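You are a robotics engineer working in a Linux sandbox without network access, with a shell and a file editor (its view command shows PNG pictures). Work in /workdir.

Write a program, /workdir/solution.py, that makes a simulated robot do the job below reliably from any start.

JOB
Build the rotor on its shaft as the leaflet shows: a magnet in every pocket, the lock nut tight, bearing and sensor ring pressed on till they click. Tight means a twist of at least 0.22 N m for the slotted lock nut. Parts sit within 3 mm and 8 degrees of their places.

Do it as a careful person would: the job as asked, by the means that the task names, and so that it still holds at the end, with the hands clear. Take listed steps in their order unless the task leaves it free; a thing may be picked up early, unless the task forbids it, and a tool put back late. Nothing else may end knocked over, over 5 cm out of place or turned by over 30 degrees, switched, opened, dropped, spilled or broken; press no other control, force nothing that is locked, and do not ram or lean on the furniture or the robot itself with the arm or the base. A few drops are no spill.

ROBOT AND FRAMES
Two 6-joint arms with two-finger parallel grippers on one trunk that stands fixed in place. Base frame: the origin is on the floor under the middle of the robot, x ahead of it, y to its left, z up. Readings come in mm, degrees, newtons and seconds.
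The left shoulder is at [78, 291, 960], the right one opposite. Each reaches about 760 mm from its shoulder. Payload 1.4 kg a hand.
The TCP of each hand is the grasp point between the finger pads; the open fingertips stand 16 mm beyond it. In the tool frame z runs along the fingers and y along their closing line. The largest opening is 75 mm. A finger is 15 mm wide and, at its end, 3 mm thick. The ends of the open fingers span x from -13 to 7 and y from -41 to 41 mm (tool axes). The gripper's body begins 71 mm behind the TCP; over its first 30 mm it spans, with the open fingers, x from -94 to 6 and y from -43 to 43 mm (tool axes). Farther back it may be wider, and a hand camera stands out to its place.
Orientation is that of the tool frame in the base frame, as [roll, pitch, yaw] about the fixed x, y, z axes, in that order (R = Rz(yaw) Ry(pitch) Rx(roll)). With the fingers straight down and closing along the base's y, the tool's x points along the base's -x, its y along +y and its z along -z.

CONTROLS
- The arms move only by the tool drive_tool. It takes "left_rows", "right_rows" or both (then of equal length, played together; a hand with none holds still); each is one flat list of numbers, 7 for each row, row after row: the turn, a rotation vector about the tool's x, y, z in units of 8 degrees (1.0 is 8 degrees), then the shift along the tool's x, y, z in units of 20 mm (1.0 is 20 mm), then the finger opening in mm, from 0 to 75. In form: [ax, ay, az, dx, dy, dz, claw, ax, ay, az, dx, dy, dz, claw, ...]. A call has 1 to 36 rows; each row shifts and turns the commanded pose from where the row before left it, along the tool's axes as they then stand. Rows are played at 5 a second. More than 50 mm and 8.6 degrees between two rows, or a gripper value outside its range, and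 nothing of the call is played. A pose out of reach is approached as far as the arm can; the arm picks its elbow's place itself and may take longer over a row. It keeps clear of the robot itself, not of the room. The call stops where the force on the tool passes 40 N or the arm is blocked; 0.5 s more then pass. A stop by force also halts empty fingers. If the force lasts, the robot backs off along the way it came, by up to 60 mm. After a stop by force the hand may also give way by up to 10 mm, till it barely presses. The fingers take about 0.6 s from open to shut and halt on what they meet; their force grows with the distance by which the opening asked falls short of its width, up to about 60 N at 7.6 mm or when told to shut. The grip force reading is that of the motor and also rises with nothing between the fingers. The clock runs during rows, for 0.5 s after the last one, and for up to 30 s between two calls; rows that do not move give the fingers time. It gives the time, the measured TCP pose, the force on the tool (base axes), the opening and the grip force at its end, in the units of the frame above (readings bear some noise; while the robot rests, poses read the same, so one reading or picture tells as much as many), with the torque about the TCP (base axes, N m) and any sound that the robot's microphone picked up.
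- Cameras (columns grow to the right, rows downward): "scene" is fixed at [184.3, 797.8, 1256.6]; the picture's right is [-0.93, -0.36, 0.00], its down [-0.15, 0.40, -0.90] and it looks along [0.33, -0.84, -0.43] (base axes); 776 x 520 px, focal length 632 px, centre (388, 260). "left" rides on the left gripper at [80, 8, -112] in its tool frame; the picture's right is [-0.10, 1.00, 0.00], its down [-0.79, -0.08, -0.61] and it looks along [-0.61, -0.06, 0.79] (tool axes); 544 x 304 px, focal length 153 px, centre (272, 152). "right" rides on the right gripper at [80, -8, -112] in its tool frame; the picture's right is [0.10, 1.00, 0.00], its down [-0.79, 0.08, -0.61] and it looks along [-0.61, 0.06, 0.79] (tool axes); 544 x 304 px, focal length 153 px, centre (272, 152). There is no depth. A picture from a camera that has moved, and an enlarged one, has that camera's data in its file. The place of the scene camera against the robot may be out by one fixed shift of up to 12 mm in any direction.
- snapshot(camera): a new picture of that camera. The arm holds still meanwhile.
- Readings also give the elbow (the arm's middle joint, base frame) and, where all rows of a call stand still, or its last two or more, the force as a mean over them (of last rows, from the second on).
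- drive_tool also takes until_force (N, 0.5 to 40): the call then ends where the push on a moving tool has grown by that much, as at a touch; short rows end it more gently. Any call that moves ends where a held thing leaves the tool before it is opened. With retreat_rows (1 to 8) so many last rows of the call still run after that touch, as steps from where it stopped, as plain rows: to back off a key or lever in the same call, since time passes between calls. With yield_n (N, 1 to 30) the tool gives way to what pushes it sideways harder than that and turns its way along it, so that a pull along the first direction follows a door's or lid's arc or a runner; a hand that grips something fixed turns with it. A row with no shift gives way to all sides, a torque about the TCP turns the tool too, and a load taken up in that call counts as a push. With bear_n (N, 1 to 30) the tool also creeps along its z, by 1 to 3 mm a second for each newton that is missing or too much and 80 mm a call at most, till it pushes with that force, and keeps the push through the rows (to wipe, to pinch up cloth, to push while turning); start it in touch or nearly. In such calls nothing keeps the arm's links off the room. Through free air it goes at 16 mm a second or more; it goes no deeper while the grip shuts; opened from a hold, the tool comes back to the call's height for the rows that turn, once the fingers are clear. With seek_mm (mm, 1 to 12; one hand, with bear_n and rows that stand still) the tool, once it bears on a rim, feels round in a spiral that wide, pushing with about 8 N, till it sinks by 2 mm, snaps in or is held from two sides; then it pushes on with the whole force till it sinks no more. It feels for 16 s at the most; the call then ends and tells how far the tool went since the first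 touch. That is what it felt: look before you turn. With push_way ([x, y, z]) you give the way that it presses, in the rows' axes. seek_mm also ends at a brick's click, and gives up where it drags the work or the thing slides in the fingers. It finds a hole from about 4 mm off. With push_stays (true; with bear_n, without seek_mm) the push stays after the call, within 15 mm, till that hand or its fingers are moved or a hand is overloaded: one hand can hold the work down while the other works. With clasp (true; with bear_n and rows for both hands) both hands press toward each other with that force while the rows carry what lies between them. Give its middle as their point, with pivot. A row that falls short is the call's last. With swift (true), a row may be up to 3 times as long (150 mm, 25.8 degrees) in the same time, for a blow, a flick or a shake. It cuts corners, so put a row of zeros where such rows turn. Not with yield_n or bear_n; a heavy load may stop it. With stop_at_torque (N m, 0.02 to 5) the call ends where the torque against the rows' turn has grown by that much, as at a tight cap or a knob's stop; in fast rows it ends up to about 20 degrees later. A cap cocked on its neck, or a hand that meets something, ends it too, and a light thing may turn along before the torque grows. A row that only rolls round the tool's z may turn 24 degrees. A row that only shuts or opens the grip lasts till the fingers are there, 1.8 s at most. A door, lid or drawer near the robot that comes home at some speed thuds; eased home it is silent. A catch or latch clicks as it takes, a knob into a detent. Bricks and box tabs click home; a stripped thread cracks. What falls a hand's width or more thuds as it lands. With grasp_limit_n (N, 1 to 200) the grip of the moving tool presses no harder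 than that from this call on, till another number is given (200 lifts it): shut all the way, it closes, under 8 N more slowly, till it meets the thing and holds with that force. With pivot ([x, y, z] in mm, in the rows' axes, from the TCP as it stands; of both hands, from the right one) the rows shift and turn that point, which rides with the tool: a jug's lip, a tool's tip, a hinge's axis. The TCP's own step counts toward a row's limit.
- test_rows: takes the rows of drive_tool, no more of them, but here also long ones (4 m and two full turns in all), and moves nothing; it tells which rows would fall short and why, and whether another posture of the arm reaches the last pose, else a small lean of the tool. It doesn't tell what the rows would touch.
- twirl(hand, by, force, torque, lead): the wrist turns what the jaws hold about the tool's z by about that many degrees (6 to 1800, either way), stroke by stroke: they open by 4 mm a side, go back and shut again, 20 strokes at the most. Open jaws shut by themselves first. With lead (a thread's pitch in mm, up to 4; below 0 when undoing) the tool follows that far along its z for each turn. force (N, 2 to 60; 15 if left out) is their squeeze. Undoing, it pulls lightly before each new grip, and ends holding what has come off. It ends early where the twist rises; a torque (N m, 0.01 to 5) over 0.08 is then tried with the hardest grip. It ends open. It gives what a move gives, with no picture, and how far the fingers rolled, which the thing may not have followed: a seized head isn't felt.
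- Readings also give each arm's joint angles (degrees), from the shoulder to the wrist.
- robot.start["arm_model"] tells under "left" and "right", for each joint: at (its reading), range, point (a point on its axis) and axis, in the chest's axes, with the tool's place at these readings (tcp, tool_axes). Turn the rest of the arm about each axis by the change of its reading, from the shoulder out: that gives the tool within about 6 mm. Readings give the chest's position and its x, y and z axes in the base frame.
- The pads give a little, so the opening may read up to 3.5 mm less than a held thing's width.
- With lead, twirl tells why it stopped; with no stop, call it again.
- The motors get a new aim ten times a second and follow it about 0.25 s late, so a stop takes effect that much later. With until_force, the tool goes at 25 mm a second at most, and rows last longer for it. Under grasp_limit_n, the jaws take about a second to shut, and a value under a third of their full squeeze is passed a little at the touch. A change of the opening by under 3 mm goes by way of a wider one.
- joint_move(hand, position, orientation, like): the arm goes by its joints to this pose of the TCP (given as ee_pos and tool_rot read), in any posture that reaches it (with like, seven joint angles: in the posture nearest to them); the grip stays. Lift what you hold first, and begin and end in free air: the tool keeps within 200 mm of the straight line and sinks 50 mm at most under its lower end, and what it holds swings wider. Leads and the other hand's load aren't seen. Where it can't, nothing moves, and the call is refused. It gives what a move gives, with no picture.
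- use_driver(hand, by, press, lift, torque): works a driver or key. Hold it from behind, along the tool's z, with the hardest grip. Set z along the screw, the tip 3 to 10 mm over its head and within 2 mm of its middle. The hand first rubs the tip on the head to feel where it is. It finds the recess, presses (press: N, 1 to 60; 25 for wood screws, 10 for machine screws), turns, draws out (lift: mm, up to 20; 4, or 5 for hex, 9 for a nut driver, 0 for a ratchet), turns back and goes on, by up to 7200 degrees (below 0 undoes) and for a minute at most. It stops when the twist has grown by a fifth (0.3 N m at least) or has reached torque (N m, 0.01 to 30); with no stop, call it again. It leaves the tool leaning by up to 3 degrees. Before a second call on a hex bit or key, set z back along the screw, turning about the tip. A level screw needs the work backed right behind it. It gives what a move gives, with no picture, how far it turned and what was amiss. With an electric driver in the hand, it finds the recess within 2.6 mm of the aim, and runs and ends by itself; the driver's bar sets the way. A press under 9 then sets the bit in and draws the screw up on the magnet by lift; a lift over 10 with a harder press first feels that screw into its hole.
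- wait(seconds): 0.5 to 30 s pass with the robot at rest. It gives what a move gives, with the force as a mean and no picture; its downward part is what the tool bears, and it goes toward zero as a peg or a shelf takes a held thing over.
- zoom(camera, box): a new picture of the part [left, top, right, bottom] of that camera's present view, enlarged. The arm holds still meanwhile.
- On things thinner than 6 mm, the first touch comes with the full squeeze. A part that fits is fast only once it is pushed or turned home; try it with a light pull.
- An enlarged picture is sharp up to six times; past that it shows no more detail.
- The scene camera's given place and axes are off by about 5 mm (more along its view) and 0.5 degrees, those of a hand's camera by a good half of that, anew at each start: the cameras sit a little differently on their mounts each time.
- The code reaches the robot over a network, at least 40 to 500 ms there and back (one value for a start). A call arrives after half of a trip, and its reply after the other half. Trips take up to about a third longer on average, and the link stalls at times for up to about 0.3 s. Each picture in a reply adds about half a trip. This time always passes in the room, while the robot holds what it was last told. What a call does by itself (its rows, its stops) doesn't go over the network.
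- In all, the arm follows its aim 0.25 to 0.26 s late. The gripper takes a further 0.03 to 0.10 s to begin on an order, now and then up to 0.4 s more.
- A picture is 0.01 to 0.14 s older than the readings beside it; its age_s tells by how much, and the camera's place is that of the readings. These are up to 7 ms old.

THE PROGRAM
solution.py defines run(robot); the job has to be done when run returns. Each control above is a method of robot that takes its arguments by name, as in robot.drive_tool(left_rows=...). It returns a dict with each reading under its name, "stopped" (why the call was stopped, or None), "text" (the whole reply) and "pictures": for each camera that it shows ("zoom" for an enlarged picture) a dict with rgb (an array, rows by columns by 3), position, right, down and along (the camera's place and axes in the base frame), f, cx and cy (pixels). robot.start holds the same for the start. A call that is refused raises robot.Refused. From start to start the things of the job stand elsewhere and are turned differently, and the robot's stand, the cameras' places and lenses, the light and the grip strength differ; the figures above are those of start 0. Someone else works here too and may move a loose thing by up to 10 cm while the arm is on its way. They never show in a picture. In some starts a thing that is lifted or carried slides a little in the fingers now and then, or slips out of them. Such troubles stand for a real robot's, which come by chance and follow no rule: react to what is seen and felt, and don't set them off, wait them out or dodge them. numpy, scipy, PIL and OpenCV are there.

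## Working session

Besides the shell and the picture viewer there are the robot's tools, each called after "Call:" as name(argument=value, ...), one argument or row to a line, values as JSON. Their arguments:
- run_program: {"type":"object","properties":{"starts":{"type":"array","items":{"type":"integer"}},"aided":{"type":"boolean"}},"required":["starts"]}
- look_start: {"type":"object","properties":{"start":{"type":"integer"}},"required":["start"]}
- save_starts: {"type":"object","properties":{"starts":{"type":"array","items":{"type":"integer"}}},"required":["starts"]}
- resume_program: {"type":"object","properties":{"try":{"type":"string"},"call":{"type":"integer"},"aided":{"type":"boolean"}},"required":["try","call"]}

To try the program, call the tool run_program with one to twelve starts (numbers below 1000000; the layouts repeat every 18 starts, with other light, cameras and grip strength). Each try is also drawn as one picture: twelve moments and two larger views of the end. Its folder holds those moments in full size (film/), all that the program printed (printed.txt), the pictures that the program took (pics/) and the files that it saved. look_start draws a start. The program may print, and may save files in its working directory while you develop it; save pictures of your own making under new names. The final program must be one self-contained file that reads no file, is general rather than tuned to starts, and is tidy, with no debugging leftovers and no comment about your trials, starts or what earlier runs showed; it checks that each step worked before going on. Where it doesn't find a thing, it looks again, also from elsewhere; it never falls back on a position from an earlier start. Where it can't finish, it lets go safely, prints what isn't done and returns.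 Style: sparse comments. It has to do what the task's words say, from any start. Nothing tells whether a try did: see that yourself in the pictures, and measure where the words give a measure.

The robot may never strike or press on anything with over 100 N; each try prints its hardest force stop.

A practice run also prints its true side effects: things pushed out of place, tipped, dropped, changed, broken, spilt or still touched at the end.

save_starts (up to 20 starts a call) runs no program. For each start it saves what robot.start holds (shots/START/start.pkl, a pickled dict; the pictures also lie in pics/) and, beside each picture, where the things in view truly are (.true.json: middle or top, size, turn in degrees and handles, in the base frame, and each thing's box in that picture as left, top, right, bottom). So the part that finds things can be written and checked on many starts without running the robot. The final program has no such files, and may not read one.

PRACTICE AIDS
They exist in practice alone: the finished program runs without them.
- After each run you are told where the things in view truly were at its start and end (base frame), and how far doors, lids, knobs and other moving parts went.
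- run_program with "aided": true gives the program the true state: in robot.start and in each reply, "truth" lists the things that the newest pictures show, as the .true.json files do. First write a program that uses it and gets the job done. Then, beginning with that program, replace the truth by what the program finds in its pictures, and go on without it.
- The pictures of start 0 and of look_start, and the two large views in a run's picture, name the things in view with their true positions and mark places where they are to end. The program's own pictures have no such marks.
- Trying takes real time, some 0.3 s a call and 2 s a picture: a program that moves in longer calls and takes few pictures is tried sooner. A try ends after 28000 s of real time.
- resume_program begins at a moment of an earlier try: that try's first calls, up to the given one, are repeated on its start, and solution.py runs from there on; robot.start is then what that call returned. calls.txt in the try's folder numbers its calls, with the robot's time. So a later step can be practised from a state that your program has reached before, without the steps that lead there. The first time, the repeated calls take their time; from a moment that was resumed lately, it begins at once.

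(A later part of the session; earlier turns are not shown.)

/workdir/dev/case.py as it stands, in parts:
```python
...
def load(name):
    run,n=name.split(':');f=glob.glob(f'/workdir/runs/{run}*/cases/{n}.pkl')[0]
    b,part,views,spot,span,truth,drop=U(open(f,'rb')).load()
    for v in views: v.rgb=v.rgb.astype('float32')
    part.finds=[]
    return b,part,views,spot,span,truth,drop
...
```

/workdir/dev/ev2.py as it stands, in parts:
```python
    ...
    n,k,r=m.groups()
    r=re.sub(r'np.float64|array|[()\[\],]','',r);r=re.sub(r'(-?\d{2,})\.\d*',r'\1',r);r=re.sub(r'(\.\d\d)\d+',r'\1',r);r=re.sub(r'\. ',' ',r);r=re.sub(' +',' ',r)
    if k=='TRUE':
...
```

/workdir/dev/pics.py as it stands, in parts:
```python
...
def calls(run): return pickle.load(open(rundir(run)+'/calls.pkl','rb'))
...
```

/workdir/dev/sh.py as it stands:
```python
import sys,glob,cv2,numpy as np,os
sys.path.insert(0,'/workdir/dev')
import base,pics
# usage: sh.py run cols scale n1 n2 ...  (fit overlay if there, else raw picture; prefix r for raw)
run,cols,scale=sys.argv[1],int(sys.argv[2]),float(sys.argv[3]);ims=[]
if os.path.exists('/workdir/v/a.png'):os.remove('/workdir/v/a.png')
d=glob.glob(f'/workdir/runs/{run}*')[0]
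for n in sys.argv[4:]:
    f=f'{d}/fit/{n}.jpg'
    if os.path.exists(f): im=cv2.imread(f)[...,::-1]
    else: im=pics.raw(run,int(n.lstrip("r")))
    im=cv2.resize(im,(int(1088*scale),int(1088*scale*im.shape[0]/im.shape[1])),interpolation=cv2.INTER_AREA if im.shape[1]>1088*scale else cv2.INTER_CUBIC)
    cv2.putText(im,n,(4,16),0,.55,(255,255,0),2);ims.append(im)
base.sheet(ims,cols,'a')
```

Call:
run_program(
  starts=[140,141,142,143,144,146,147,156],
  aided=true,
)

```text
start 140: the program ran to its end; ended at 1847 s after 877 calls; force stops 0; side effects: none; picture: runs/051_start140/film.png
truly, at the start (base frame, mm): balance disc middle [403.0, 111.0, 744.0], turned 147.0 degrees; lamination stack middle [458.0, 556.0, 753.0], turned 75.0 degrees; magnet blank middle [479.0, 401.0, 756.0], turned -21.0 degrees; magnet blank middle [462.0, 357.0, 756.0], turned -21.0 degrees; magnet blank middle [445.0, 312.0, 756.0], turned -21.0 degrees; magnet blank middle [524.0, 384.0, 756.0], turned -21.0 degrees; magnet blank middle [507.0, 340.0, 756.0], turned -21.0 degrees; magnet blank middle [490.0, 295.0, 756.0], turned -21.0 degrees; lamination stack middle [335.0, 275.0, 753.0], turned 90.0 degrees; magnet blank middle [401.0, -59.0, 756.0], turned 35.0 degrees; magnet blank middle [429.0, -98.0, 756.0], turned 35.0 degrees; magnet blank middle [456.0, -138.0, 756.0], turned 35.0 degrees; magnet blank middle [441.0, -32.0, 756.0], turned 35.0 degrees; magnet blank middle [468.0, -71.0, 756.0], turned 35.0 degrees; magnet blank middle [495.0, -110.0, 756.0], turned 35.0 degrees; balance disc middle [590.0, 1.0, 744.0], turned 123.0 degrees
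truly, at the end (base frame, mm): balance disc middle [530.0, 150.0, 795.0], turned -90.0 degrees; lamination stack middle [530.0, 150.0, 812.0], turned -90.0 degrees; magnet blank middle [540.0, 131.0, 813.0], turned -60.0 degrees; magnet blank middle [508.0, 150.0, 813.0], turned -1.0 degrees; magnet blank middle [520.0, 169.0, 813.0], turned -61.0 degrees; lamination stack middle [530.0, 150.0, 838.0], turned -90.0 degrees; magnet blank middle [541.0, 131.0, 839.0], turned 120.0 degrees; magnet blank middle [520.0, 169.0, 839.0], turned 120.0 degrees; magnet blank middle [541.0, 168.0, 813.0], turned 60.0 degrees; magnet blank middle [519.0, 131.0, 839.0], turned 59.0 degrees; magnet blank middle [541.0, 168.0, 839.0], turned 60.0 degrees; magnet blank middle [519.0, 132.0, 813.0], turned 60.0 degrees; balance disc middle [530.0, 150.0, 855.0], turned -90.0 degrees; slotted lock nut middle [530.0, 150.0, 864.0], turned -147.0 degrees; rotor bearing middle [530.0, 150.0, 877.0], turned -54.0 degrees; sensor ring middle [530.0, 150.0, 889.0], turned -140.0 degrees
[] 4 troubles
calls 877 real 2577 in calls 2204

start 141: the program ran to its end; ended at 1350 s after 721 calls; force stops 0; side effects: none; picture: runs/051_start141/film.png
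truly, at the start (base frame, mm): balance disc middle [524.0, 172.0, 744.0], turned -15.0 degrees; lamination stack middle [366.0, 22.0, 753.0], turned 175.0 degrees; magnet blank middle [374.0, 302.0, 756.0], turned -15.0 degrees; magnet blank middle [362.0, 256.0, 756.0], turned -15.0 degrees; magnet blank middle [350.0, 209.0, 756.0], turned -15.0 degrees; magnet blank middle [420.0, 290.0, 756.0], turned -15.0 degrees; magnet blank middle [408.0, 244.0, 756.0], turned -15.0 degrees; magnet blank middle [396.0, 197.0, 756.0], turned -15.0 degrees; lamination stack middle [331.0, -61.0, 753.0], turned -15.0 degrees; magnet blank middle [355.0, -135.0, 756.0], turned 1.0 degrees; magnet blank middle [356.0, -183.0, 756.0], turned 1.0 degrees; magnet blank middle [357.0, -231.0, 756.0], turned 1.0 degrees; magnet blank middle [403.0, -134.0, 756.0], turned 1.0 degrees; magnet blank middle [404.0, -182.0, 756.0], turned 1.0 degrees; magnet blank middle [405.0, -230.0, 756.0], turned 1.0 degrees; balance disc middle [489.0, -92.0, 744.0], turned -41.0 degrees
truly, at the end (base frame, mm): balance disc middle [480.0, 0.0, 795.0], turned -91.0 degrees; lamination stack middle [480.0, 0.0, 838.0], turned -92.0 degrees; magnet blank middle [502.0, -1.0, 813.0], turned -2.0 degrees; magnet blank middle [490.0, -19.0, 813.0], turned -62.0 degrees; magnet blank middle [490.0, -19.0, 839.0], turned -62.0 degrees; magnet blank middle [470.0, 19.0, 813.0], turned -62.0 degrees; magnet blank middle [502.0, -1.0, 839.0], turned -2.0 degrees; magnet blank middle [470.0, 19.0, 839.0], turned -62.0 degrees; lamination stack middle [480.0, 0.0, 812.0], turned -92.0 degrees; balance disc middle [480.0, 0.0, 855.0], turned -87.0 degrees; slotted lock nut middle [480.0, 0.0, 864.0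], turned 40.0 degrees; rotor bearing middle [480.0, 0.0, 877.0], turned 15.0 degrees; sensor ring middle [480.0, 0.0, 889.0], turned 88.0 degrees; magnet holder middle [380.0, -183.0, 746.0], turned -89.0 degrees; rotor shaft middle [480.0, 0.0, 824.0], turned -91.0 degrees; magnet holder middle [387.0, 249.0, 746.0], turned -104.0 degrees
[] 0 troubles
calls 721 real 2119 in calls 1805

start 142: the program ran to its end; ended at 1540 s after 740 calls; force stops 0; side effects: none; picture: runs/051_start142/film.png
truly, at the start (base frame, mm): balance disc middle [358.0, 327.0, 744.0], turned 38.0 degrees; lamination stack middle [366.0, 23.0, 753.0], turned 127.0 degrees; magnet blank middle [519.0, 271.0, 756.0], turned 29.0 degrees; magnet blank middle [542.0, 229.0, 756.0], turned 29.0 degrees; magnet blank middle [565.0, 187.0, 756.0], turned 29.0 degrees; magnet blank middle [561.0, 294.0, 756.0], turned 29.0 degrees; magnet blank middle [584.0, 252.0, 756.0], turned 29.0 degrees; magnet blank middle [607.0, 210.0, 756.0], turned 29.0 degrees; lamination stack middle [672.0, -422.0, 753.0], turned -87.0 degrees; magnet blank middle [433.0, -119.0, 756.0], turned -7.0 degrees; magnet blank middle [428.0, -167.0, 756.0], turned -7.0 degrees; magnet blank middle [422.0, -215.0, 756.0], turned -7.0 degrees; magnet blank middle [481.0, -125.0, 756.0], turned -7.0 degrees; magnet blank middle [475.0, -173.0, 756.0], turned -7.0 degrees; magnet blank middle [470.0, -221.0, 756.0], turned -7.0 degrees; balance disc middle [613.0, 19.0, 744.0], turned -117.0 degrees
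truly, at the end (base frame, mm): balance disc middle [530.0, 0.0, 855.0], turned -89.0 degrees; lamination stack middle [530.0, 0.0, 838.0], turned -90.0 degrees; magnet blank middle [519.0, 19.0, 839.0], turned -60.0 degrees; magnet blank middle [541.0, 18.0, 839.0], turned 60.0 degrees; magnet blank middle [519.0, -19.0, 839.0], turned 60.0 degrees; magnet blank middle [552.0, 0.0, 813.0], turned 0.0 degrees; magnet blank middle [520.0, 19.0, 813.0], turned -60.0 degrees; magnet blank middle [540.0, -19.0, 813.0], turned -60.0 degrees; lamination stack middle [530.0, 0.0, 812.0], turned -90.0 degrees; balance disc middle [530.0, 0.0, 795.0], turned -91.0 degrees; slotted lock nut middle [530.0, 0.0, 864.0], turned -89.0 degrees; rotor bearing middle [530.0, 0.0, 877.0], turned 125.0 degrees; sensor ring middle [530.0, 0.0, 889.0], turned -115.0 degrees; magnet holder middle [453.0, -167.0, 746.0], turned -96.0 degrees; rotor shaft middle [530.0, 0.0, 824.0], turned -91.0 degrees
[] 2 troubles
calls 740 real 2084 in calls 1782

start 143: the program ran to its end; ended at 1644 s after 721 calls; force stops 0; side effects: none; picture: runs/051_start143/film.png
truly, at the start (base frame, mm): balance disc middle [655.0, 238.0, 744.0], turned 129.0 degrees; lamination stack middle [640.0, -2.0, 753.0], turned 64.0 degrees; magnet blank middle [494.0, 250.0, 756.0], turned 11.0 degrees; magnet blank middle [504.0, 202.0, 756.0], turned 11.0 degrees; magnet blank middle [513.0, 155.0, 756.0], turned 11.0 degrees; magnet blank middle [542.0, 259.0, 756.0], turned 11.0 degrees; magnet blank middle [551.0, 212.0, 756.0], turned 11.0 degrees; magnet blank middle [560.0, 164.0, 756.0], turned 11.0 degrees; lamination stack middle [405.0, -73.0, 753.0], turned 12.0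 degrees; magnet blank middle [471.0, -209.0, 756.0], turned 23.0 degrees; magnet blank middle [489.0, -253.0, 756.0], turned 23.0 degrees; magnet blank middle [508.0, -297.0, 756.0], turned 23.0 degrees; magnet blank middle [515.0, -190.0, 756.0], turned 23.0 degrees; magnet blank middle [534.0, -234.0, 756.0], turned 23.0 degrees; magnet blank middle [552.0, -278.0, 756.0], turned 23.0 degrees; balance disc middle [665.0, -131.0, 744.0], turned -101.0 degrees
truly, at the end (base frame, mm): balance disc middle [530.0, -50.0, 855.0], turned -89.0 degrees; lamination stack middle [530.0, -50.0, 838.0], turned -89.0 degrees; magnet blank middle [519.0, -32.0, 839.0], turned -59.0 degrees; magnet blank middle [541.0, -31.0, 813.0], turned 61.0 degrees; magnet blank middle [520.0, -69.0, 839.0], turned 61.0 degrees; magnet blank middle [508.0, -50.0, 813.0], turned 1.0 degrees; magnet blank middle [520.0, -32.0, 813.0], turned -58.0 degrees; magnet blank middle [541.0, -31.0, 839.0], turned 61.0 degrees; lamination stack middle [530.0, -50.0, 812.0], turned -89.0 degrees; balance disc middle [530.0, -50.0, 795.0], turned -89.0 degrees; slotted lock nut middle [530.0, -50.0, 864.0], turned -131.0 degrees; rotor bearing middle [530.0, -50.0, 877.0], turned -168.0 degrees; sensor ring middle [530.0, -50.0, 889.0], turned -100.0 degrees; rotor shaft middle [530.0, -50.0, 824.0], turned -90.0 degrees; magnet holder middle [510.0, -243.0, 746.0], turned -67.0 degrees
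[] 0 troubles
calls 721 real 2213 in calls 1980

start 144: the program ran to its end; ended at 1464 s after 779 calls; force stops 0; side effects: none; picture: runs/051_start144/film.png
truly, at the start (base frame, mm): balance disc middle [587.0, 90.0, 744.0], turned -92.0 degrees; lamination stack middle [512.0, 292.0, 753.0], turned 83.0 degrees; magnet blank middle [313.0, 284.0, 756.0], turned -18.0 degrees; magnet blank middle [299.0, 238.0, 756.0], turned -18.0 degrees; magnet blank middle [284.0, 192.0, 756.0], turned -18.0 degrees; magnet blank middle [359.0, 269.0, 756.0], turned -18.0 degrees; magnet blank middle [344.0, 224.0, 756.0], turned -18.0 degrees; magnet blank middle [330.0, 178.0, 756.0], turned -18.0 degrees; lamination stack middle [427.0, -228.0, 753.0], turned -92.0 degrees; magnet blank middle [412.0, -28.0, 756.0], turned 7.0 degrees; magnet blank middle [418.0, -75.0, 756.0], turned 7.0 degrees; magnet blank middle [424.0, -123.0, 756.0], turned 7.0 degrees; magnet blank middle [460.0, -22.0, 756.0], turned 7.0 degrees; magnet blank middle [465.0, -69.0, 756.0], turned 7.0 degrees; magnet blank middle [471.0, -117.0, 756.0], turned 7.0 degrees; balance disc middle [301.0, -160.0, 744.0], turned 87.0 degrees
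truly, at the end (base frame, mm): balance disc middle [480.0, 100.0, 795.0], turned -91.0 degrees; lamination stack middle [480.0, 100.0, 838.0], turned -92.0 degrees; magnet blank middle [469.0, 82.0, 813.0], turned -123.0 degrees; magnet blank middle [470.0, 119.0, 813.0], turned -62.0 degrees; magnet blank middle [491.0, 118.0, 813.0], turned 58.0 degrees; magnet blank middle [459.0, 101.0, 813.0], turned -2.0 degrees; magnet blank middle [501.0, 100.0, 839.0], turned -2.0 degrees; magnet blank middle [490.0, 81.0, 839.0], turned -62.0 degrees; lamination stack middle [480.0, 100.0, 812.0], turned -92.0 degrees; magnet blank middle [490.0, 81.0, 813.0], turned -62.0 degrees; magnet blank middle [469.0, 82.0, 839.0], turned 58.0 degrees; magnet blank middle [470.0, 119.0, 839.0], turned 118.0 degrees; magnet blank middle [501.0, 99.0, 813.0], turned -2.0 degrees; magnet blank middle [458.0, 101.0, 839.0], turned -2.0 degrees; magnet blank middle [491.0, 119.0, 839.0], turned 57.0 degrees; balance disc middle [480.0, 100.0, 855.0], turned -86.0 degrees
[] 0 troubles
calls 779 real 2064 in calls 1801

start 146: the program ran to its end; ended at 1413 s after 717 calls; force stops 0; side effects: none; picture: runs/051_start146/film.png
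truly, at the start (base frame, mm): balance disc middle [505.0, 477.0, 744.0], turned -70.0 degrees; lamination stack middle [545.0, 281.0, 753.0], turned -167.0 degrees; magnet blank middle [409.0, 348.0, 756.0], turned -8.0 degrees; magnet blank middle [402.0, 301.0, 756.0], turned -8.0 degrees; magnet blank middle [395.0, 253.0, 756.0], turned -8.0 degrees; magnet blank middle [456.0, 342.0, 756.0], turned -8.0 degrees; magnet blank middle [449.0, 294.0, 756.0], turned -8.0 degrees; magnet blank middle [443.0, 247.0, 756.0], turned -8.0 degrees; lamination stack middle [392.0, 134.0, 753.0], turned 71.0 degrees; magnet blank middle [420.0, -72.0, 756.0], turned 5.0 degrees; magnet blank middle [424.0, -119.0, 756.0], turned 5.0 degrees; magnet blank middle [428.0, -167.0, 756.0], turned 5.0 degrees; magnet blank middle [468.0, -67.0, 756.0], turned 5.0 degrees; magnet blank middle [472.0, -115.0, 756.0], turned 5.0 degrees; magnet blank middle [476.0, -163.0, 756.0], turned 5.0 degrees; balance disc middle [580.0, -76.0, 744.0], turned -178.0 degrees
truly, at the end (base frame, mm): balance disc middle [530.0, 100.0, 795.0], turned -90.0 degrees; lamination stack middle [530.0, 100.0, 812.0], turned -91.0 degrees; magnet blank middle [540.0, 81.0, 813.0], turned -61.0 degrees; magnet blank middle [552.0, 100.0, 813.0], turned -1.0 degrees; magnet blank middle [551.0, 100.0, 839.0], turned -1.0 degrees; magnet blank middle [508.0, 100.0, 813.0], turned -1.0 degrees; magnet blank middle [540.0, 81.0, 839.0], turned -61.0 degrees; magnet blank middle [520.0, 118.0, 813.0], turned -61.0 degrees; lamination stack middle [530.0, 100.0, 838.0], turned -91.0 degrees; balance disc middle [530.0, 100.0, 855.0], turned -94.0 degrees; slotted lock nut middle [530.0, 100.0, 864.0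], turned 58.0 degrees; rotor bearing middle [530.0, 100.0, 877.0], turned -143.0 degrees; sensor ring middle [530.0, 100.0, 889.0], turned 83.0 degrees; rotor shaft middle [530.0, 100.0, 824.0], turned -91.0 degrees; magnet holder middle [426.0, 298.0, 746.0], turned -98.0 degrees; magnet holder middle [450.0, -114.0, 746.0], turned -83.0 degrees
[] 1 troubles
calls 717 real 1978 in calls 1707

start 147: the program ran to its end; ended at 1305 s after 668 calls; force stops 0; side effects: none; picture: runs/051_start147/film.png
truly, at the start (base frame, mm): balance disc middle [495.0, 206.0, 744.0], turned -170.0 degrees; lamination stack middle [411.0, 492.0, 753.0], turned 11.0 degrees; magnet blank middle [293.0, 264.0, 756.0], turned 37.0 degrees; magnet blank middle [322.0, 226.0, 756.0], turned 37.0 degrees; magnet blank middle [350.0, 187.0, 756.0], turned 37.0 degrees; magnet blank middle [332.0, 293.0, 756.0], turned 37.0 degrees; magnet blank middle [360.0, 254.0, 756.0], turned 37.0 degrees; magnet blank middle [389.0, 216.0, 756.0], turned 37.0 degrees; lamination stack middle [469.0, -241.0, 753.0], turned -106.0 degrees; magnet blank middle [404.0, -57.0, 756.0], turned -16.0 degrees; magnet blank middle [391.0, -103.0, 756.0], turned -16.0 degrees; magnet blank middle [378.0, -149.0, 756.0], turned -16.0 degrees; magnet blank middle [450.0, -70.0, 756.0], turned -16.0 degrees; magnet blank middle [437.0, -116.0, 756.0], turned -16.0 degrees; magnet blank middle [424.0, -162.0, 756.0], turned -16.0 degrees; balance disc middle [360.0, 43.0, 744.0], turned 133.0 degrees
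truly, at the end (base frame, mm): balance disc middle [480.0, 100.0, 795.0], turned -90.0 degrees; lamination stack middle [480.0, 100.0, 812.0], turned -89.0 degrees; magnet blank middle [490.0, 119.0, 813.0], turned 61.0 degrees; magnet blank middle [469.0, 81.0, 839.0], turned 61.0 degrees; magnet blank middle [491.0, 82.0, 839.0], turned -59.0 degrees; magnet blank middle [490.0, 119.0, 839.0], turned 61.0 degrees; magnet blank middle [469.0, 81.0, 813.0], turned 62.0 degrees; lamination stack middle [480.0, 100.0, 838.0], turned -89.0 degrees; balance disc middle [480.0, 100.0, 855.0], turned -90.0 degrees; slotted lock nut middle [480.0, 100.0, 864.0], turned -139.0 degrees; rotor bearing middle [480.0, 100.0, 877.0], turned 35.0 degrees; sensor ring middle [480.0, 100.0, 889.0], turned -2.0 degrees; magnet holder middle [414.0, -107.0, 746.0], turned -105.0 degrees; rotor shaft middle [480.0, 100.0, 824.0], turned -90.0 degrees; magnet holder middle [341.0, 241.0, 746.0], turned -54.0 degrees
[] 0 troubles
calls 668 real 1848 in calls 1599

start 156: the program ran to its end; ended at 2579 s after 1225 calls; force stops 0; side effects: none; picture: runs/051_start156/film.png
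truly, at the start (base frame, mm): balance disc middle [474.0, 54.0, 744.0], turned 91.0 degrees; lamination stack middle [698.0, 353.0, 753.0], turned -28.0 degrees; magnet blank middle [488.0, 365.0, 756.0], turned -4.0 degrees; magnet blank middle [485.0, 318.0, 756.0], turned -4.0 degrees; magnet blank middle [481.0, 270.0, 756.0], turned -4.0 degrees; magnet blank middle [536.0, 362.0, 756.0], turned -4.0 degrees; magnet blank middle [533.0, 314.0, 756.0], turned -4.0 degrees; magnet blank middle [529.0, 266.0, 756.0], turned -4.0 degrees; lamination stack middle [590.0, 185.0, 753.0], turned 59.0 degrees; magnet blank middle [498.0, -18.0, 756.0], turned -17.0 degrees; magnet blank middle [484.0, -64.0, 756.0], turned -17.0 degrees; magnet blank middle [470.0, -109.0, 756.0], turned -17.0 degrees; magnet blank middle [544.0, -32.0, 756.0], turned -17.0 degrees; magnet blank middle [530.0, -78.0, 756.0], turned -17.0 degrees; magnet blank middle [516.0, -124.0, 756.0], turned -17.0 degrees; balance disc middle [690.0, -263.0, 744.0], turned -5.0 degrees
truly, at the end (base frame, mm): balance disc middle [580.0, 100.0, 855.0], turned -85.0 degrees; lamination stack middle [580.0, 100.0, 812.0], turned -94.0 degrees; magnet blank middle [592.0, 118.0, 839.0], turned -124.0 degrees; magnet blank middle [568.0, 83.0, 839.0], turned -124.0 degrees; magnet blank middle [590.0, 81.0, 813.0], turned -64.0 degrees; magnet blank middle [568.0, 83.0, 813.0], turned -124.0 degrees; magnet blank middle [559.0, 102.0, 813.0], turned -4.0 degrees; magnet blank middle [602.0, 99.0, 813.0], turned -4.0 degrees; lamination stack middle [580.0, 100.0, 838.0], turned -94.0 degrees; balance disc middle [580.0, 100.0, 795.0], turned -90.0 degrees; slotted lock nut middle [580.0,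 100.0, 864.0], turned 64.0 degrees; rotor bearing middle [397.0, 142.0, 745.0], turned 123.0 degrees; sensor ring middle [380.0, 29.0, 745.0], turned -104.0 degrees; rotor shaft middle [580.0, 100.0, 824.0], turned -90.0 degrees; magnet holder middle [507.0, 316.0, 746.0], turned -94.0 degrees; magnet holder middle [507.0, -70.0, 746.0], turned -106.0 degrees
time
['tightening the nut', 'bearing'] 3 troubles
calls 1225 real 4225 in calls 3901
```

```bash
cd /workdir; for s in 140 142 146 156; do echo == $s; grep -E "TROUBLE|FOUND|CRASH|DRAG|EARLY" runs/051_start$s/log.txt | sed 's/array//g; s/np.float64//g; s/\(\.[0-9][0-9]\)[0-9]*/\1/g' | cut -c1-130; done; grep -E "STEP (lock|tight)|TURN|NUT|torque" runs/051_start156/log.txt | sed 's/\(\.[0-9][0-9]\)[0-9]*/\1/g' | awk '{printf "%s; ", $0}' | sed 's/torque/t/g' | cut -c1-5000
```

```text
== 140
[285] TROUBLE a stack slipped out of the left hand | real 676 sim 551
[295] FOUND stack [374.07 282.96 753.73] [-0.    0.01  1.  ]
[371] TROUBLE a magnet slipped out of the left hand | real 870 sim 733
[383] FOUND magnet [390.16 -45.6  763.26] [0. 0. 1.]
[730] TROUBLE a bearing is not where it was | real 2161 sim 1542
[747] FOUND bearing [698.53 394.64 743.01] [-0.04 -0.01  1.  ]
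[753] TROUBLE a bearing is not where it was | real 2228 sim 1593
[770] FOUND bearing [699.9  395.06 742.7 ] [-0.01  0.    1.  ]
== 142
[67] DRAG disc 0.51 ('left', ([21.65, 12.5 ,  0.  ]), ([-23.03,  65.9 ,  60.27,  13.27, -11.13,  16.42]))
[78] EARLY disc
[127] TROUBLE a stack is not where it was | real 395 sim 267
[150] FOUND stack [ 634.92 -333.24  751.82] [ 0.01 -0.01  1.  ]
[526] TROUBLE a nut slipped out of the right hand | real 1244 sim 1041
[536] FOUND nut [ 557.47 -211.72  743.78] [ 0.01 -0.01  1.  ]
== 146
[70] TROUBLE a disc is not where it was | real 218 sim 131
[81] FOUND disc [586.91 526.24 743.25] [ 0.   -0.01  1.  ]
[482] DRAG nut 2.04 ('right', ([-50.,   0.,   0.]), ([15.39, 79.2 , 50.24, -8.99, -1.65, 55.87]))
== 156
[572] TROUBLE a nut slipped out of the right hand | real 1362 sim 1167
[594] FOUND nut [ 514.07 -236.38  754.43] [-0.92 -0.4   0.01]
[935] TROUBLE the nut does not come tight | real 3011 sim 1956
[1221] TROUBLE the nut does not come tight | real 4221 sim 2569
[561] STEP lock nut | real 1329 sim 1136; [614] STEP lock nut | real 1454 sim 1255; [661] STEP tightening the nut | real 1581 sim 1357; [661] TURN left 40 38.83 -81.16; [667] NUT 118.71; [669] t -0.01 28.1; [670] t 0.05 28.1; [671] t 0.03 28.1; [672] t 0.06 28.1; [673] t 0.05 28.1; [674] t 0.06 28.1; [677] NUT 118.89; [679] t 0.05 28.1; [680] t 0.06 28.1; [681] t 0.05 28.1; [682] t 0.04 28.1; [683] t 0.04 28.1; [684] t 0.04 28.1; [687] NUT 118.77; [689] t 0.08 27.7; [690] t 0.06 27.7; [691] t 0.08 27.7; [692] t 0.06 27.7; [693] t 0.03 27.7; [694] t 0.05 27.7; [697] NUT 118.49; [699] t 0.05 28.2; [700] t 0.06 28.2; [701] t 0.05 28.2; [702] t 0.06 28.2; [703] t 0.01 28.2; [704] t 0.09 28.2; [707] NUT 118.67; [709] t 0.03 28.0; [710] t 0.03 28.0; [711] t 0.03 28.0; [712] t 0.04 28.0; [713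] t 0.04 28.0; [714] t 0.04 28.0; [717] NUT 118.85; [719] t 0.03 27.8; [720] t 0.05 27.8; [721] t 0.04 27.8; [722] t 0.07 27.8; [723] t 0.03 27.8; [724] t 0.08 27.8; [727] NUT 118.66; [729] t 0.08 28.2; [730] t 0.05 28.2; [731] t 0.03 28.2; [732] t 0.07 28.2; [733] t 0.01 28.2; [734] t 0.06 28.2; [737] NUT 118.61; [739] t 0.03 28.0; [740] t 0.03 28.0; [741] t 0.02 28.0; [742] t 0.04 28.0; [743] t 0.02 28.0; [744] t 0.05 28.0; [747] NUT 118.63; [749] t 0.06 28.1; [750] t 0.05 28.1; [751] t 0.07 28.1; [752] t 0.04 28.1; [753] t 0.02 28.1; [754] t 0.07 28.1; [757] NUT 118.51; [759] t 0.07 27.7; [760] t 0.08 27.7; [761] t 0.07 27.7; [762] t 0.04 27.7; [763] t 0.08 27.7; [764] t 0.01 27.7; [767] NUT 118.67; [769] t 0.01 27.6; [770] t 0.06 27.6; [771] t 0.03 27.6; [772] t 0.03 27.6; [773] t 0.1 27.6; [774] t 0.02 27.6; [777] NUT 118.55; [779] t 0.03 28.3; [780] t 0.03 28.3; [781] t 0.07 28.3; [782] t 0.03 28.3; [783] t 0.05 28.2; [784] t 0.08 28.2; [787] NUT 118.50; [789] t 0.04 28.4; [790] t 0.08 28.4; [791] t 0.07 28.4; [792] t 0.09 28.4; [793] t 0.03 28.4; [794] t 0.04 28.4; [797] NUT 118.52; [799] t 0.03 27.8; [800] t 0.05 27.8; [801] t 0.03 27.8; [802] t 0.05 27.8; [803] t 0.06 27.8; [804] t 0.04 27.8; [807] NUT 118.86; [809] t 0.05 27.8; [810] t 0.03 27.8; [811] t 0.05 27.8; [812] t 0.05 27.8; [813] t 0.03 27.8; [814] t 0.06 27.8; [817] NUT 118.71; [819] t 0.05 27.6; [820] t 0.03 27.6; [821] t 0.05 27.6; [822] t 0.06 27.6; [823] t 0.03 27.6; [824] t 0.05 27.6; [827] NUT 118.75; [829] t 0.09 0.0; [832] NUT 119.03; [834] t 0.05 27.7; [835] t 0.02 27.7; [836] t 0.04 27.7; [837] t 0.04 27.7; [838] t 0.06 27.7; [839] t 0.0 27.7; [842] NUT 118.83; [844] t 0.04 27.8; [845] t 0.05 27.8; [846] t 0.04 27.8; [847] t 0.01 27.8; [848] t 0.05 27.8; [849] t 0.05 27.8; [852] NUT 118.73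; [854] t 0.04 27.6; [855] t 0.08 27.6; [856] t 0.05 27.6; [857] t 0.06 27.6; [858] t 0.06 27.6; [859] t 0.08 27.6; [862] NUT 118.84; [864] t 0.03 27.8; [865] t 0.02 27.8; [866] t 0.04 27.8; [867] t 0.05 27.8; [868] t 0.04 27.8; [869] t 0.07 27.8; [872] NUT 118.98; [874] t 0.03 27.8; [875] t 0.02 27.8; [876] t 0.05 27.8; [877] t 0.04 27.8; [878] t 0.08 27.8; [879] t 0.08 27.8; [882] NUT 118.93; [884] t 0.05 27.6; [885] t 0.07 27.6; [886] t 0.03 27.6; [887] t 0.04 27.6; [888] t 0.04 27.6; [889] t 0.03 27.6; [892] NUT 118.96; [894] t 0.06 27.6; [895] t 0.07 27.6; [896] t 0.04 27.6; [897] t 0.02 27.6; [898] t 0.03 27.6; [899] t 0.06 27.6; [902] NUT 118.87; [904] t 0.02 0.0; [907] NUT 118.95; [909] t 0.02 27.6; [910] t 0.07 27.6; [911] t 0.02 27.6; [912] t 0.06 27.6; [913] t 0.07 27.6; [914] t 0.11 27.6; [917] NUT 118.85; [919] t 0.04 27.5; [920] t 0.06 27.5; [921] t 0.07 27.5; [922] t 0.04 27.5; [923] t 0.05 27.5; [924] t 0.05 27.5; [927] NUT 118.86; [929] t 0.06 27.5; [930] t 0.06 27.5; [931] t 0.03 27.5; [932] t 0.04 27.5; [933] t 0.06 27.5; [934] t 0.06 27.5; [937] STEP tightening the nut | real 3014 sim 1960; [937] TURN left 40 38.83 -81.16; [943] NUT 118.97; [945] t 0.07 28.5; [946] t 0.06 28.5; [947] t 0.06 28.5; [948] t 0.09 28.5; [949] t 0.1 28.5; [950] t 0.03 28.5; [953] NUT 118.79; [955] t 0.09 27.7; [956] t 0.08 27.7; [957] t 0.09 27.7; [958] t 0.06 27.7; [959] t 0.02 27.7; [960] t 0.06 27.7; [963] NUT 118.96; [965] t 0.04 27.7; [966] t 0.05 27.7; [967] t 0.06 27.7; [968] t 0.05 27.7; [969] t 0.03 27.6; [970] t 0.04 27.6; [973] NUT 118.88; [975] t 0.04 28.4; [976] t 0.06 28.4; [977] t 0.07 28.4; [978] t 0.05 28.4; [979] t 0.05 28.4; [980] t 0.05 28.4; [983] NUT 118.80; [985] t 0.07 28.4; [986] t 0.08 28.4; [987] t 0.11 28.4; [988] t 0.06 28.4; [989] t 0.06 28.4;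 [990] t 0.04 28.4; [993] NUT 118.84; [995] t 0.07 28.4; [996] t 0.08 28.4; [997] t 0.03 28.4; [998] t 0.05 28.4; [999] t 0.03 28.4; [1000] t 0.05 28.4; [1003] NUT 118.90; [1005] t 0.03 27.7; [1006] t 0.04 27.7; [1007] t 0.05 27.7; [1008] t 0.05 27.7; [1009] t 0.06 27.7; [1010] t 0.07 27.7; [1013] NUT 118.88; [1015] t 0.09 28.0; [1016] t 0.06 28.0; [1017] t 0.05 28.0; [1018] t 0.02 28.0; [1019] t 0.04 28.0; [1020] t 0.07 28.0; [1023] NUT 118.77; [1025] t 0.04 28.1; [1026] t 0.05 28.1; [1027] t 0.12 28.1; [1028] t 0.07 28.1; [1029] t 0.08 28.1; [1030] t 0.04 28.1; [1033] NUT 118.95; [1035] t 0.05 2
```

```bash
cd /workdir; awk -F'[][]' '$2>=561 && $2<=668' runs/051_start156/log.txt | grep -v " mv " | sed 's/array//g; s/np.float64//g; s/\(\.[0-9][0-9]\)[0-9]*/\1/g' | cut -c1-140 | grep -v "fit nut.*" | head -60; python3 - <<'E'
import pickle
cs=pickle.load(open('/workdir/runs/051_start156/calls.pkl','rb'));last=None
for c in cs:
    for t in c[3].get('truth') or []:
        if 'nut' in t['name'] and 555<c[0]<700:
            k=(t['centre'],t.get('tilt'),t.get('yaw',t.get('turn')))
            if k!=last: print(c[0],k)
            last=k;T=t
print(T)
E
```

```text
[561] SEAT 111.0 110.70
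[561] STEP lock nut | real 1329 sim 1136
[561] CHECKPOINT  real 1329
[562] PLAN nut 14.23 right 20 30.0 370.41 40.0 [450.  75.]
[571] width 27.8
[572] TEXT drive_tool stopped in row 7 (right hand): the held thing left the tool; the commanded pose is now the measured one | right joints
[572] TROUBLE a nut slipped out of the right hand | real 1362 sim 1167
[572] CHECKPOINT  real 1362
[582] GUESS nut 0.67 (([ 514.12, -236.24,  753.98]), ([-0.92,  0.4 , -0.01]))
[594] AGAIN nut 0.60 (([ 514.07, -236.38,  754.43]), ([-0.92,  0.4 , -0.01]))
[594] FOUND nut [ 514.07 -236.38  754.43] [-0.92 -0.4   0.01]
[594] HOLD 2.81 right (55, Grip(width=30.0, opening=44.0, height=(-3.44), setback=(5.49), squeeze=60, weight=0.4, aside=(5.62e-14)), 83.13)
[603] width 28.2
[606] ASIDE 1.03 [ 405. -285.  740.    0.    0.   60.] False -34.38
[614] STEP lock nut | real 1454 sim 1255
[614] CHECKPOINT  real 1454
[615] PLAN nut 14.23 right 20 30.0 5.45 40.0 [450.  75.]
[623] width 28.4
[633] PLAN nut 0.22 left 30 30.0 -30.61 -20.00 False
[646] width 28.1
[650] at [ -0.27  -3.42 165.43  -0.06  -0.33   0.44]
[654] at [ -1.1   -1.02 156.26   0.04   0.83  -0.1 ]
[656] at [  2.56  -0.53 134.79  -0.57  -0.03  -0.74]
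[658] at [  0.69   0.82 125.44   0.4   -0.25   0.01]
[661] STEP tightening the nut | real 1581 sim 1357
[661] CHECKPOINT  real 1581
[661] TURN left 40 38.83 -81.16
[667] NUT 118.71Traceback (most recent call last):
  File "<stdin>", line 9, in <module>
NameError: name 'T' is not defined. Did you mean: 't'?
```

```bash
cd /workdir; grep -n "zoom" runs/051_start156/calls.txt | awk -F'[: .]+' '$2>560 && $2<680 {printf "%s ", $2}'; echo; python3 dev/sh.py 051_start156 3 0.48 r568 r576 r579 r582 r600 r620 r643 r658 r667
```

```text
561 567 569 576 579 582 585 588 591 594 597 599 605 608 618 620 625 627 638 640 648 650 654 656 658 664 667 677 Traceback (most recent call last):
  File "/workdir/dev/sh.py", line 11, in <module>
    else: im=pics.raw(run,int(n.lstrip("r")))
             ~~~~~~~~^^^^^^^^^^^^^^^^^^^^^^^^
  File "/workdir/dev/pics.py", line 7, in raw
    return cv2.imread(fs[len(fs)-len(c)+c.index(n)])[...,::-1]
                                        ~~~~~~~^^^
ValueError: 568 is not in list
```

View /workdir/v/a.png

```text
The path /workdir/v/a.png does not exist. Please provide a valid path.
```

```bash
cd /workdir; python3 dev/sh.py 051_start156 3 0.48 r567 r569 r585 r591 r618 r620 r640 r658 r667 r677 r664 r648
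```

```text
(no output)
```

View /workdir/v/a.png

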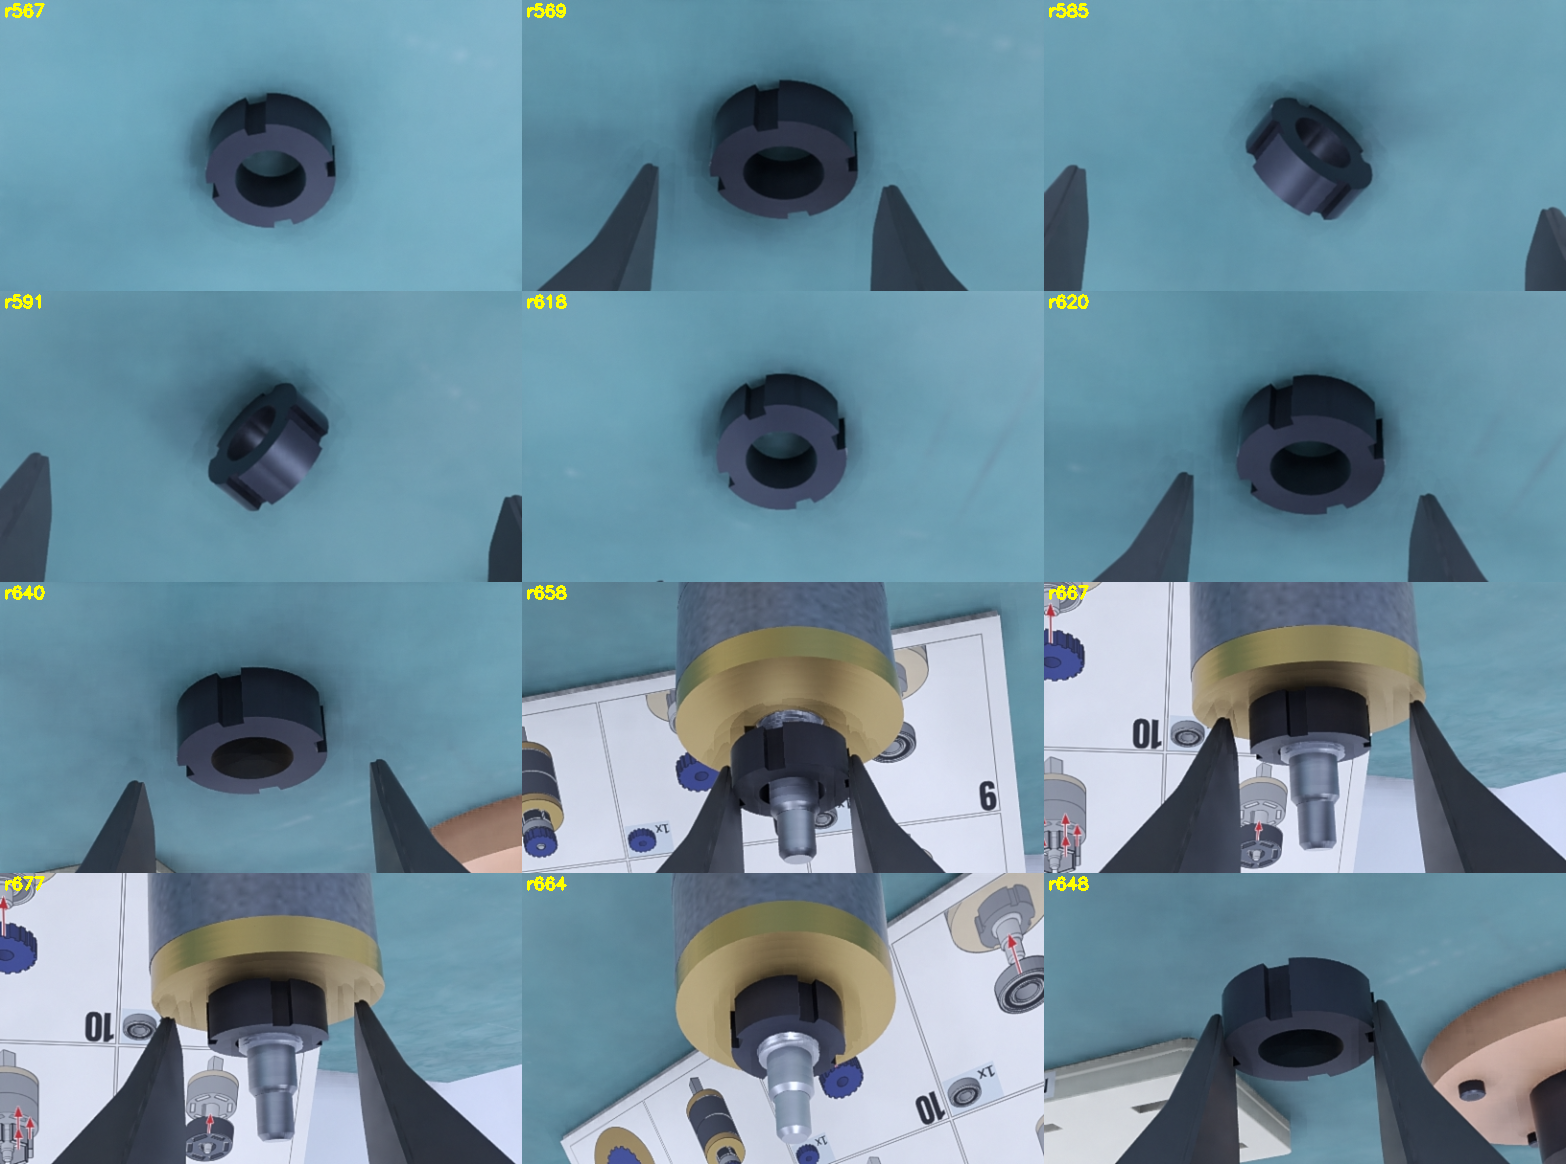

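```bash
cd /workdir; python3 - <<'E'
import pickle
cs=pickle.load(open('/workdir/runs/051_start156/calls.pkl','rb'));last=None
for c in cs:
    for t in c[3].get('truth') or []:
        if 'nut' in t['name']:
            k=(t['centre'],t.get('tilt'))
            if k!=last: print(c[0],t)
            last=k
print([len(c[3].get('truth') or []) for c in cs[560:680] if c[1]=='zoom'])
print([t['name'] for t in cs[617][3].get('truth') or []])
E
ls runs/051_start156; ls runs/051_start156/pics | grep -c true; ls runs/051_start156/film
```

```text
[16, 16, 16, 16, 16, 16, 16, 16, 16, 16, 16, 16, 16, 16, 16, 16, 16, 16, 16, 16, 16, 16, 16, 16, 16, 16, 16, 16]
['balance disc', 'lamination stack', 'magnet blank', 'magnet blank', 'magnet blank', 'magnet blank', 'magnet blank', 'magnet blank', 'lamination stack', 'magnet blank', 'magnet blank', 'magnet blank', 'magnet blank', 'magnet blank', 'magnet blank', 'balance disc']
calls.pkl
calls.txt
ck
film
film.png
log.txt
pics
printed.txt
solution.py
trail.pkl
0
00_0s.png
01_45s.png
02_143s.png
03_231s.png
04_372s.png
05_712s.png
06_881s.png
07_1199s.png
08_1394s.png
09_1720s.png
10_2349s.png
11_2579s.png
```

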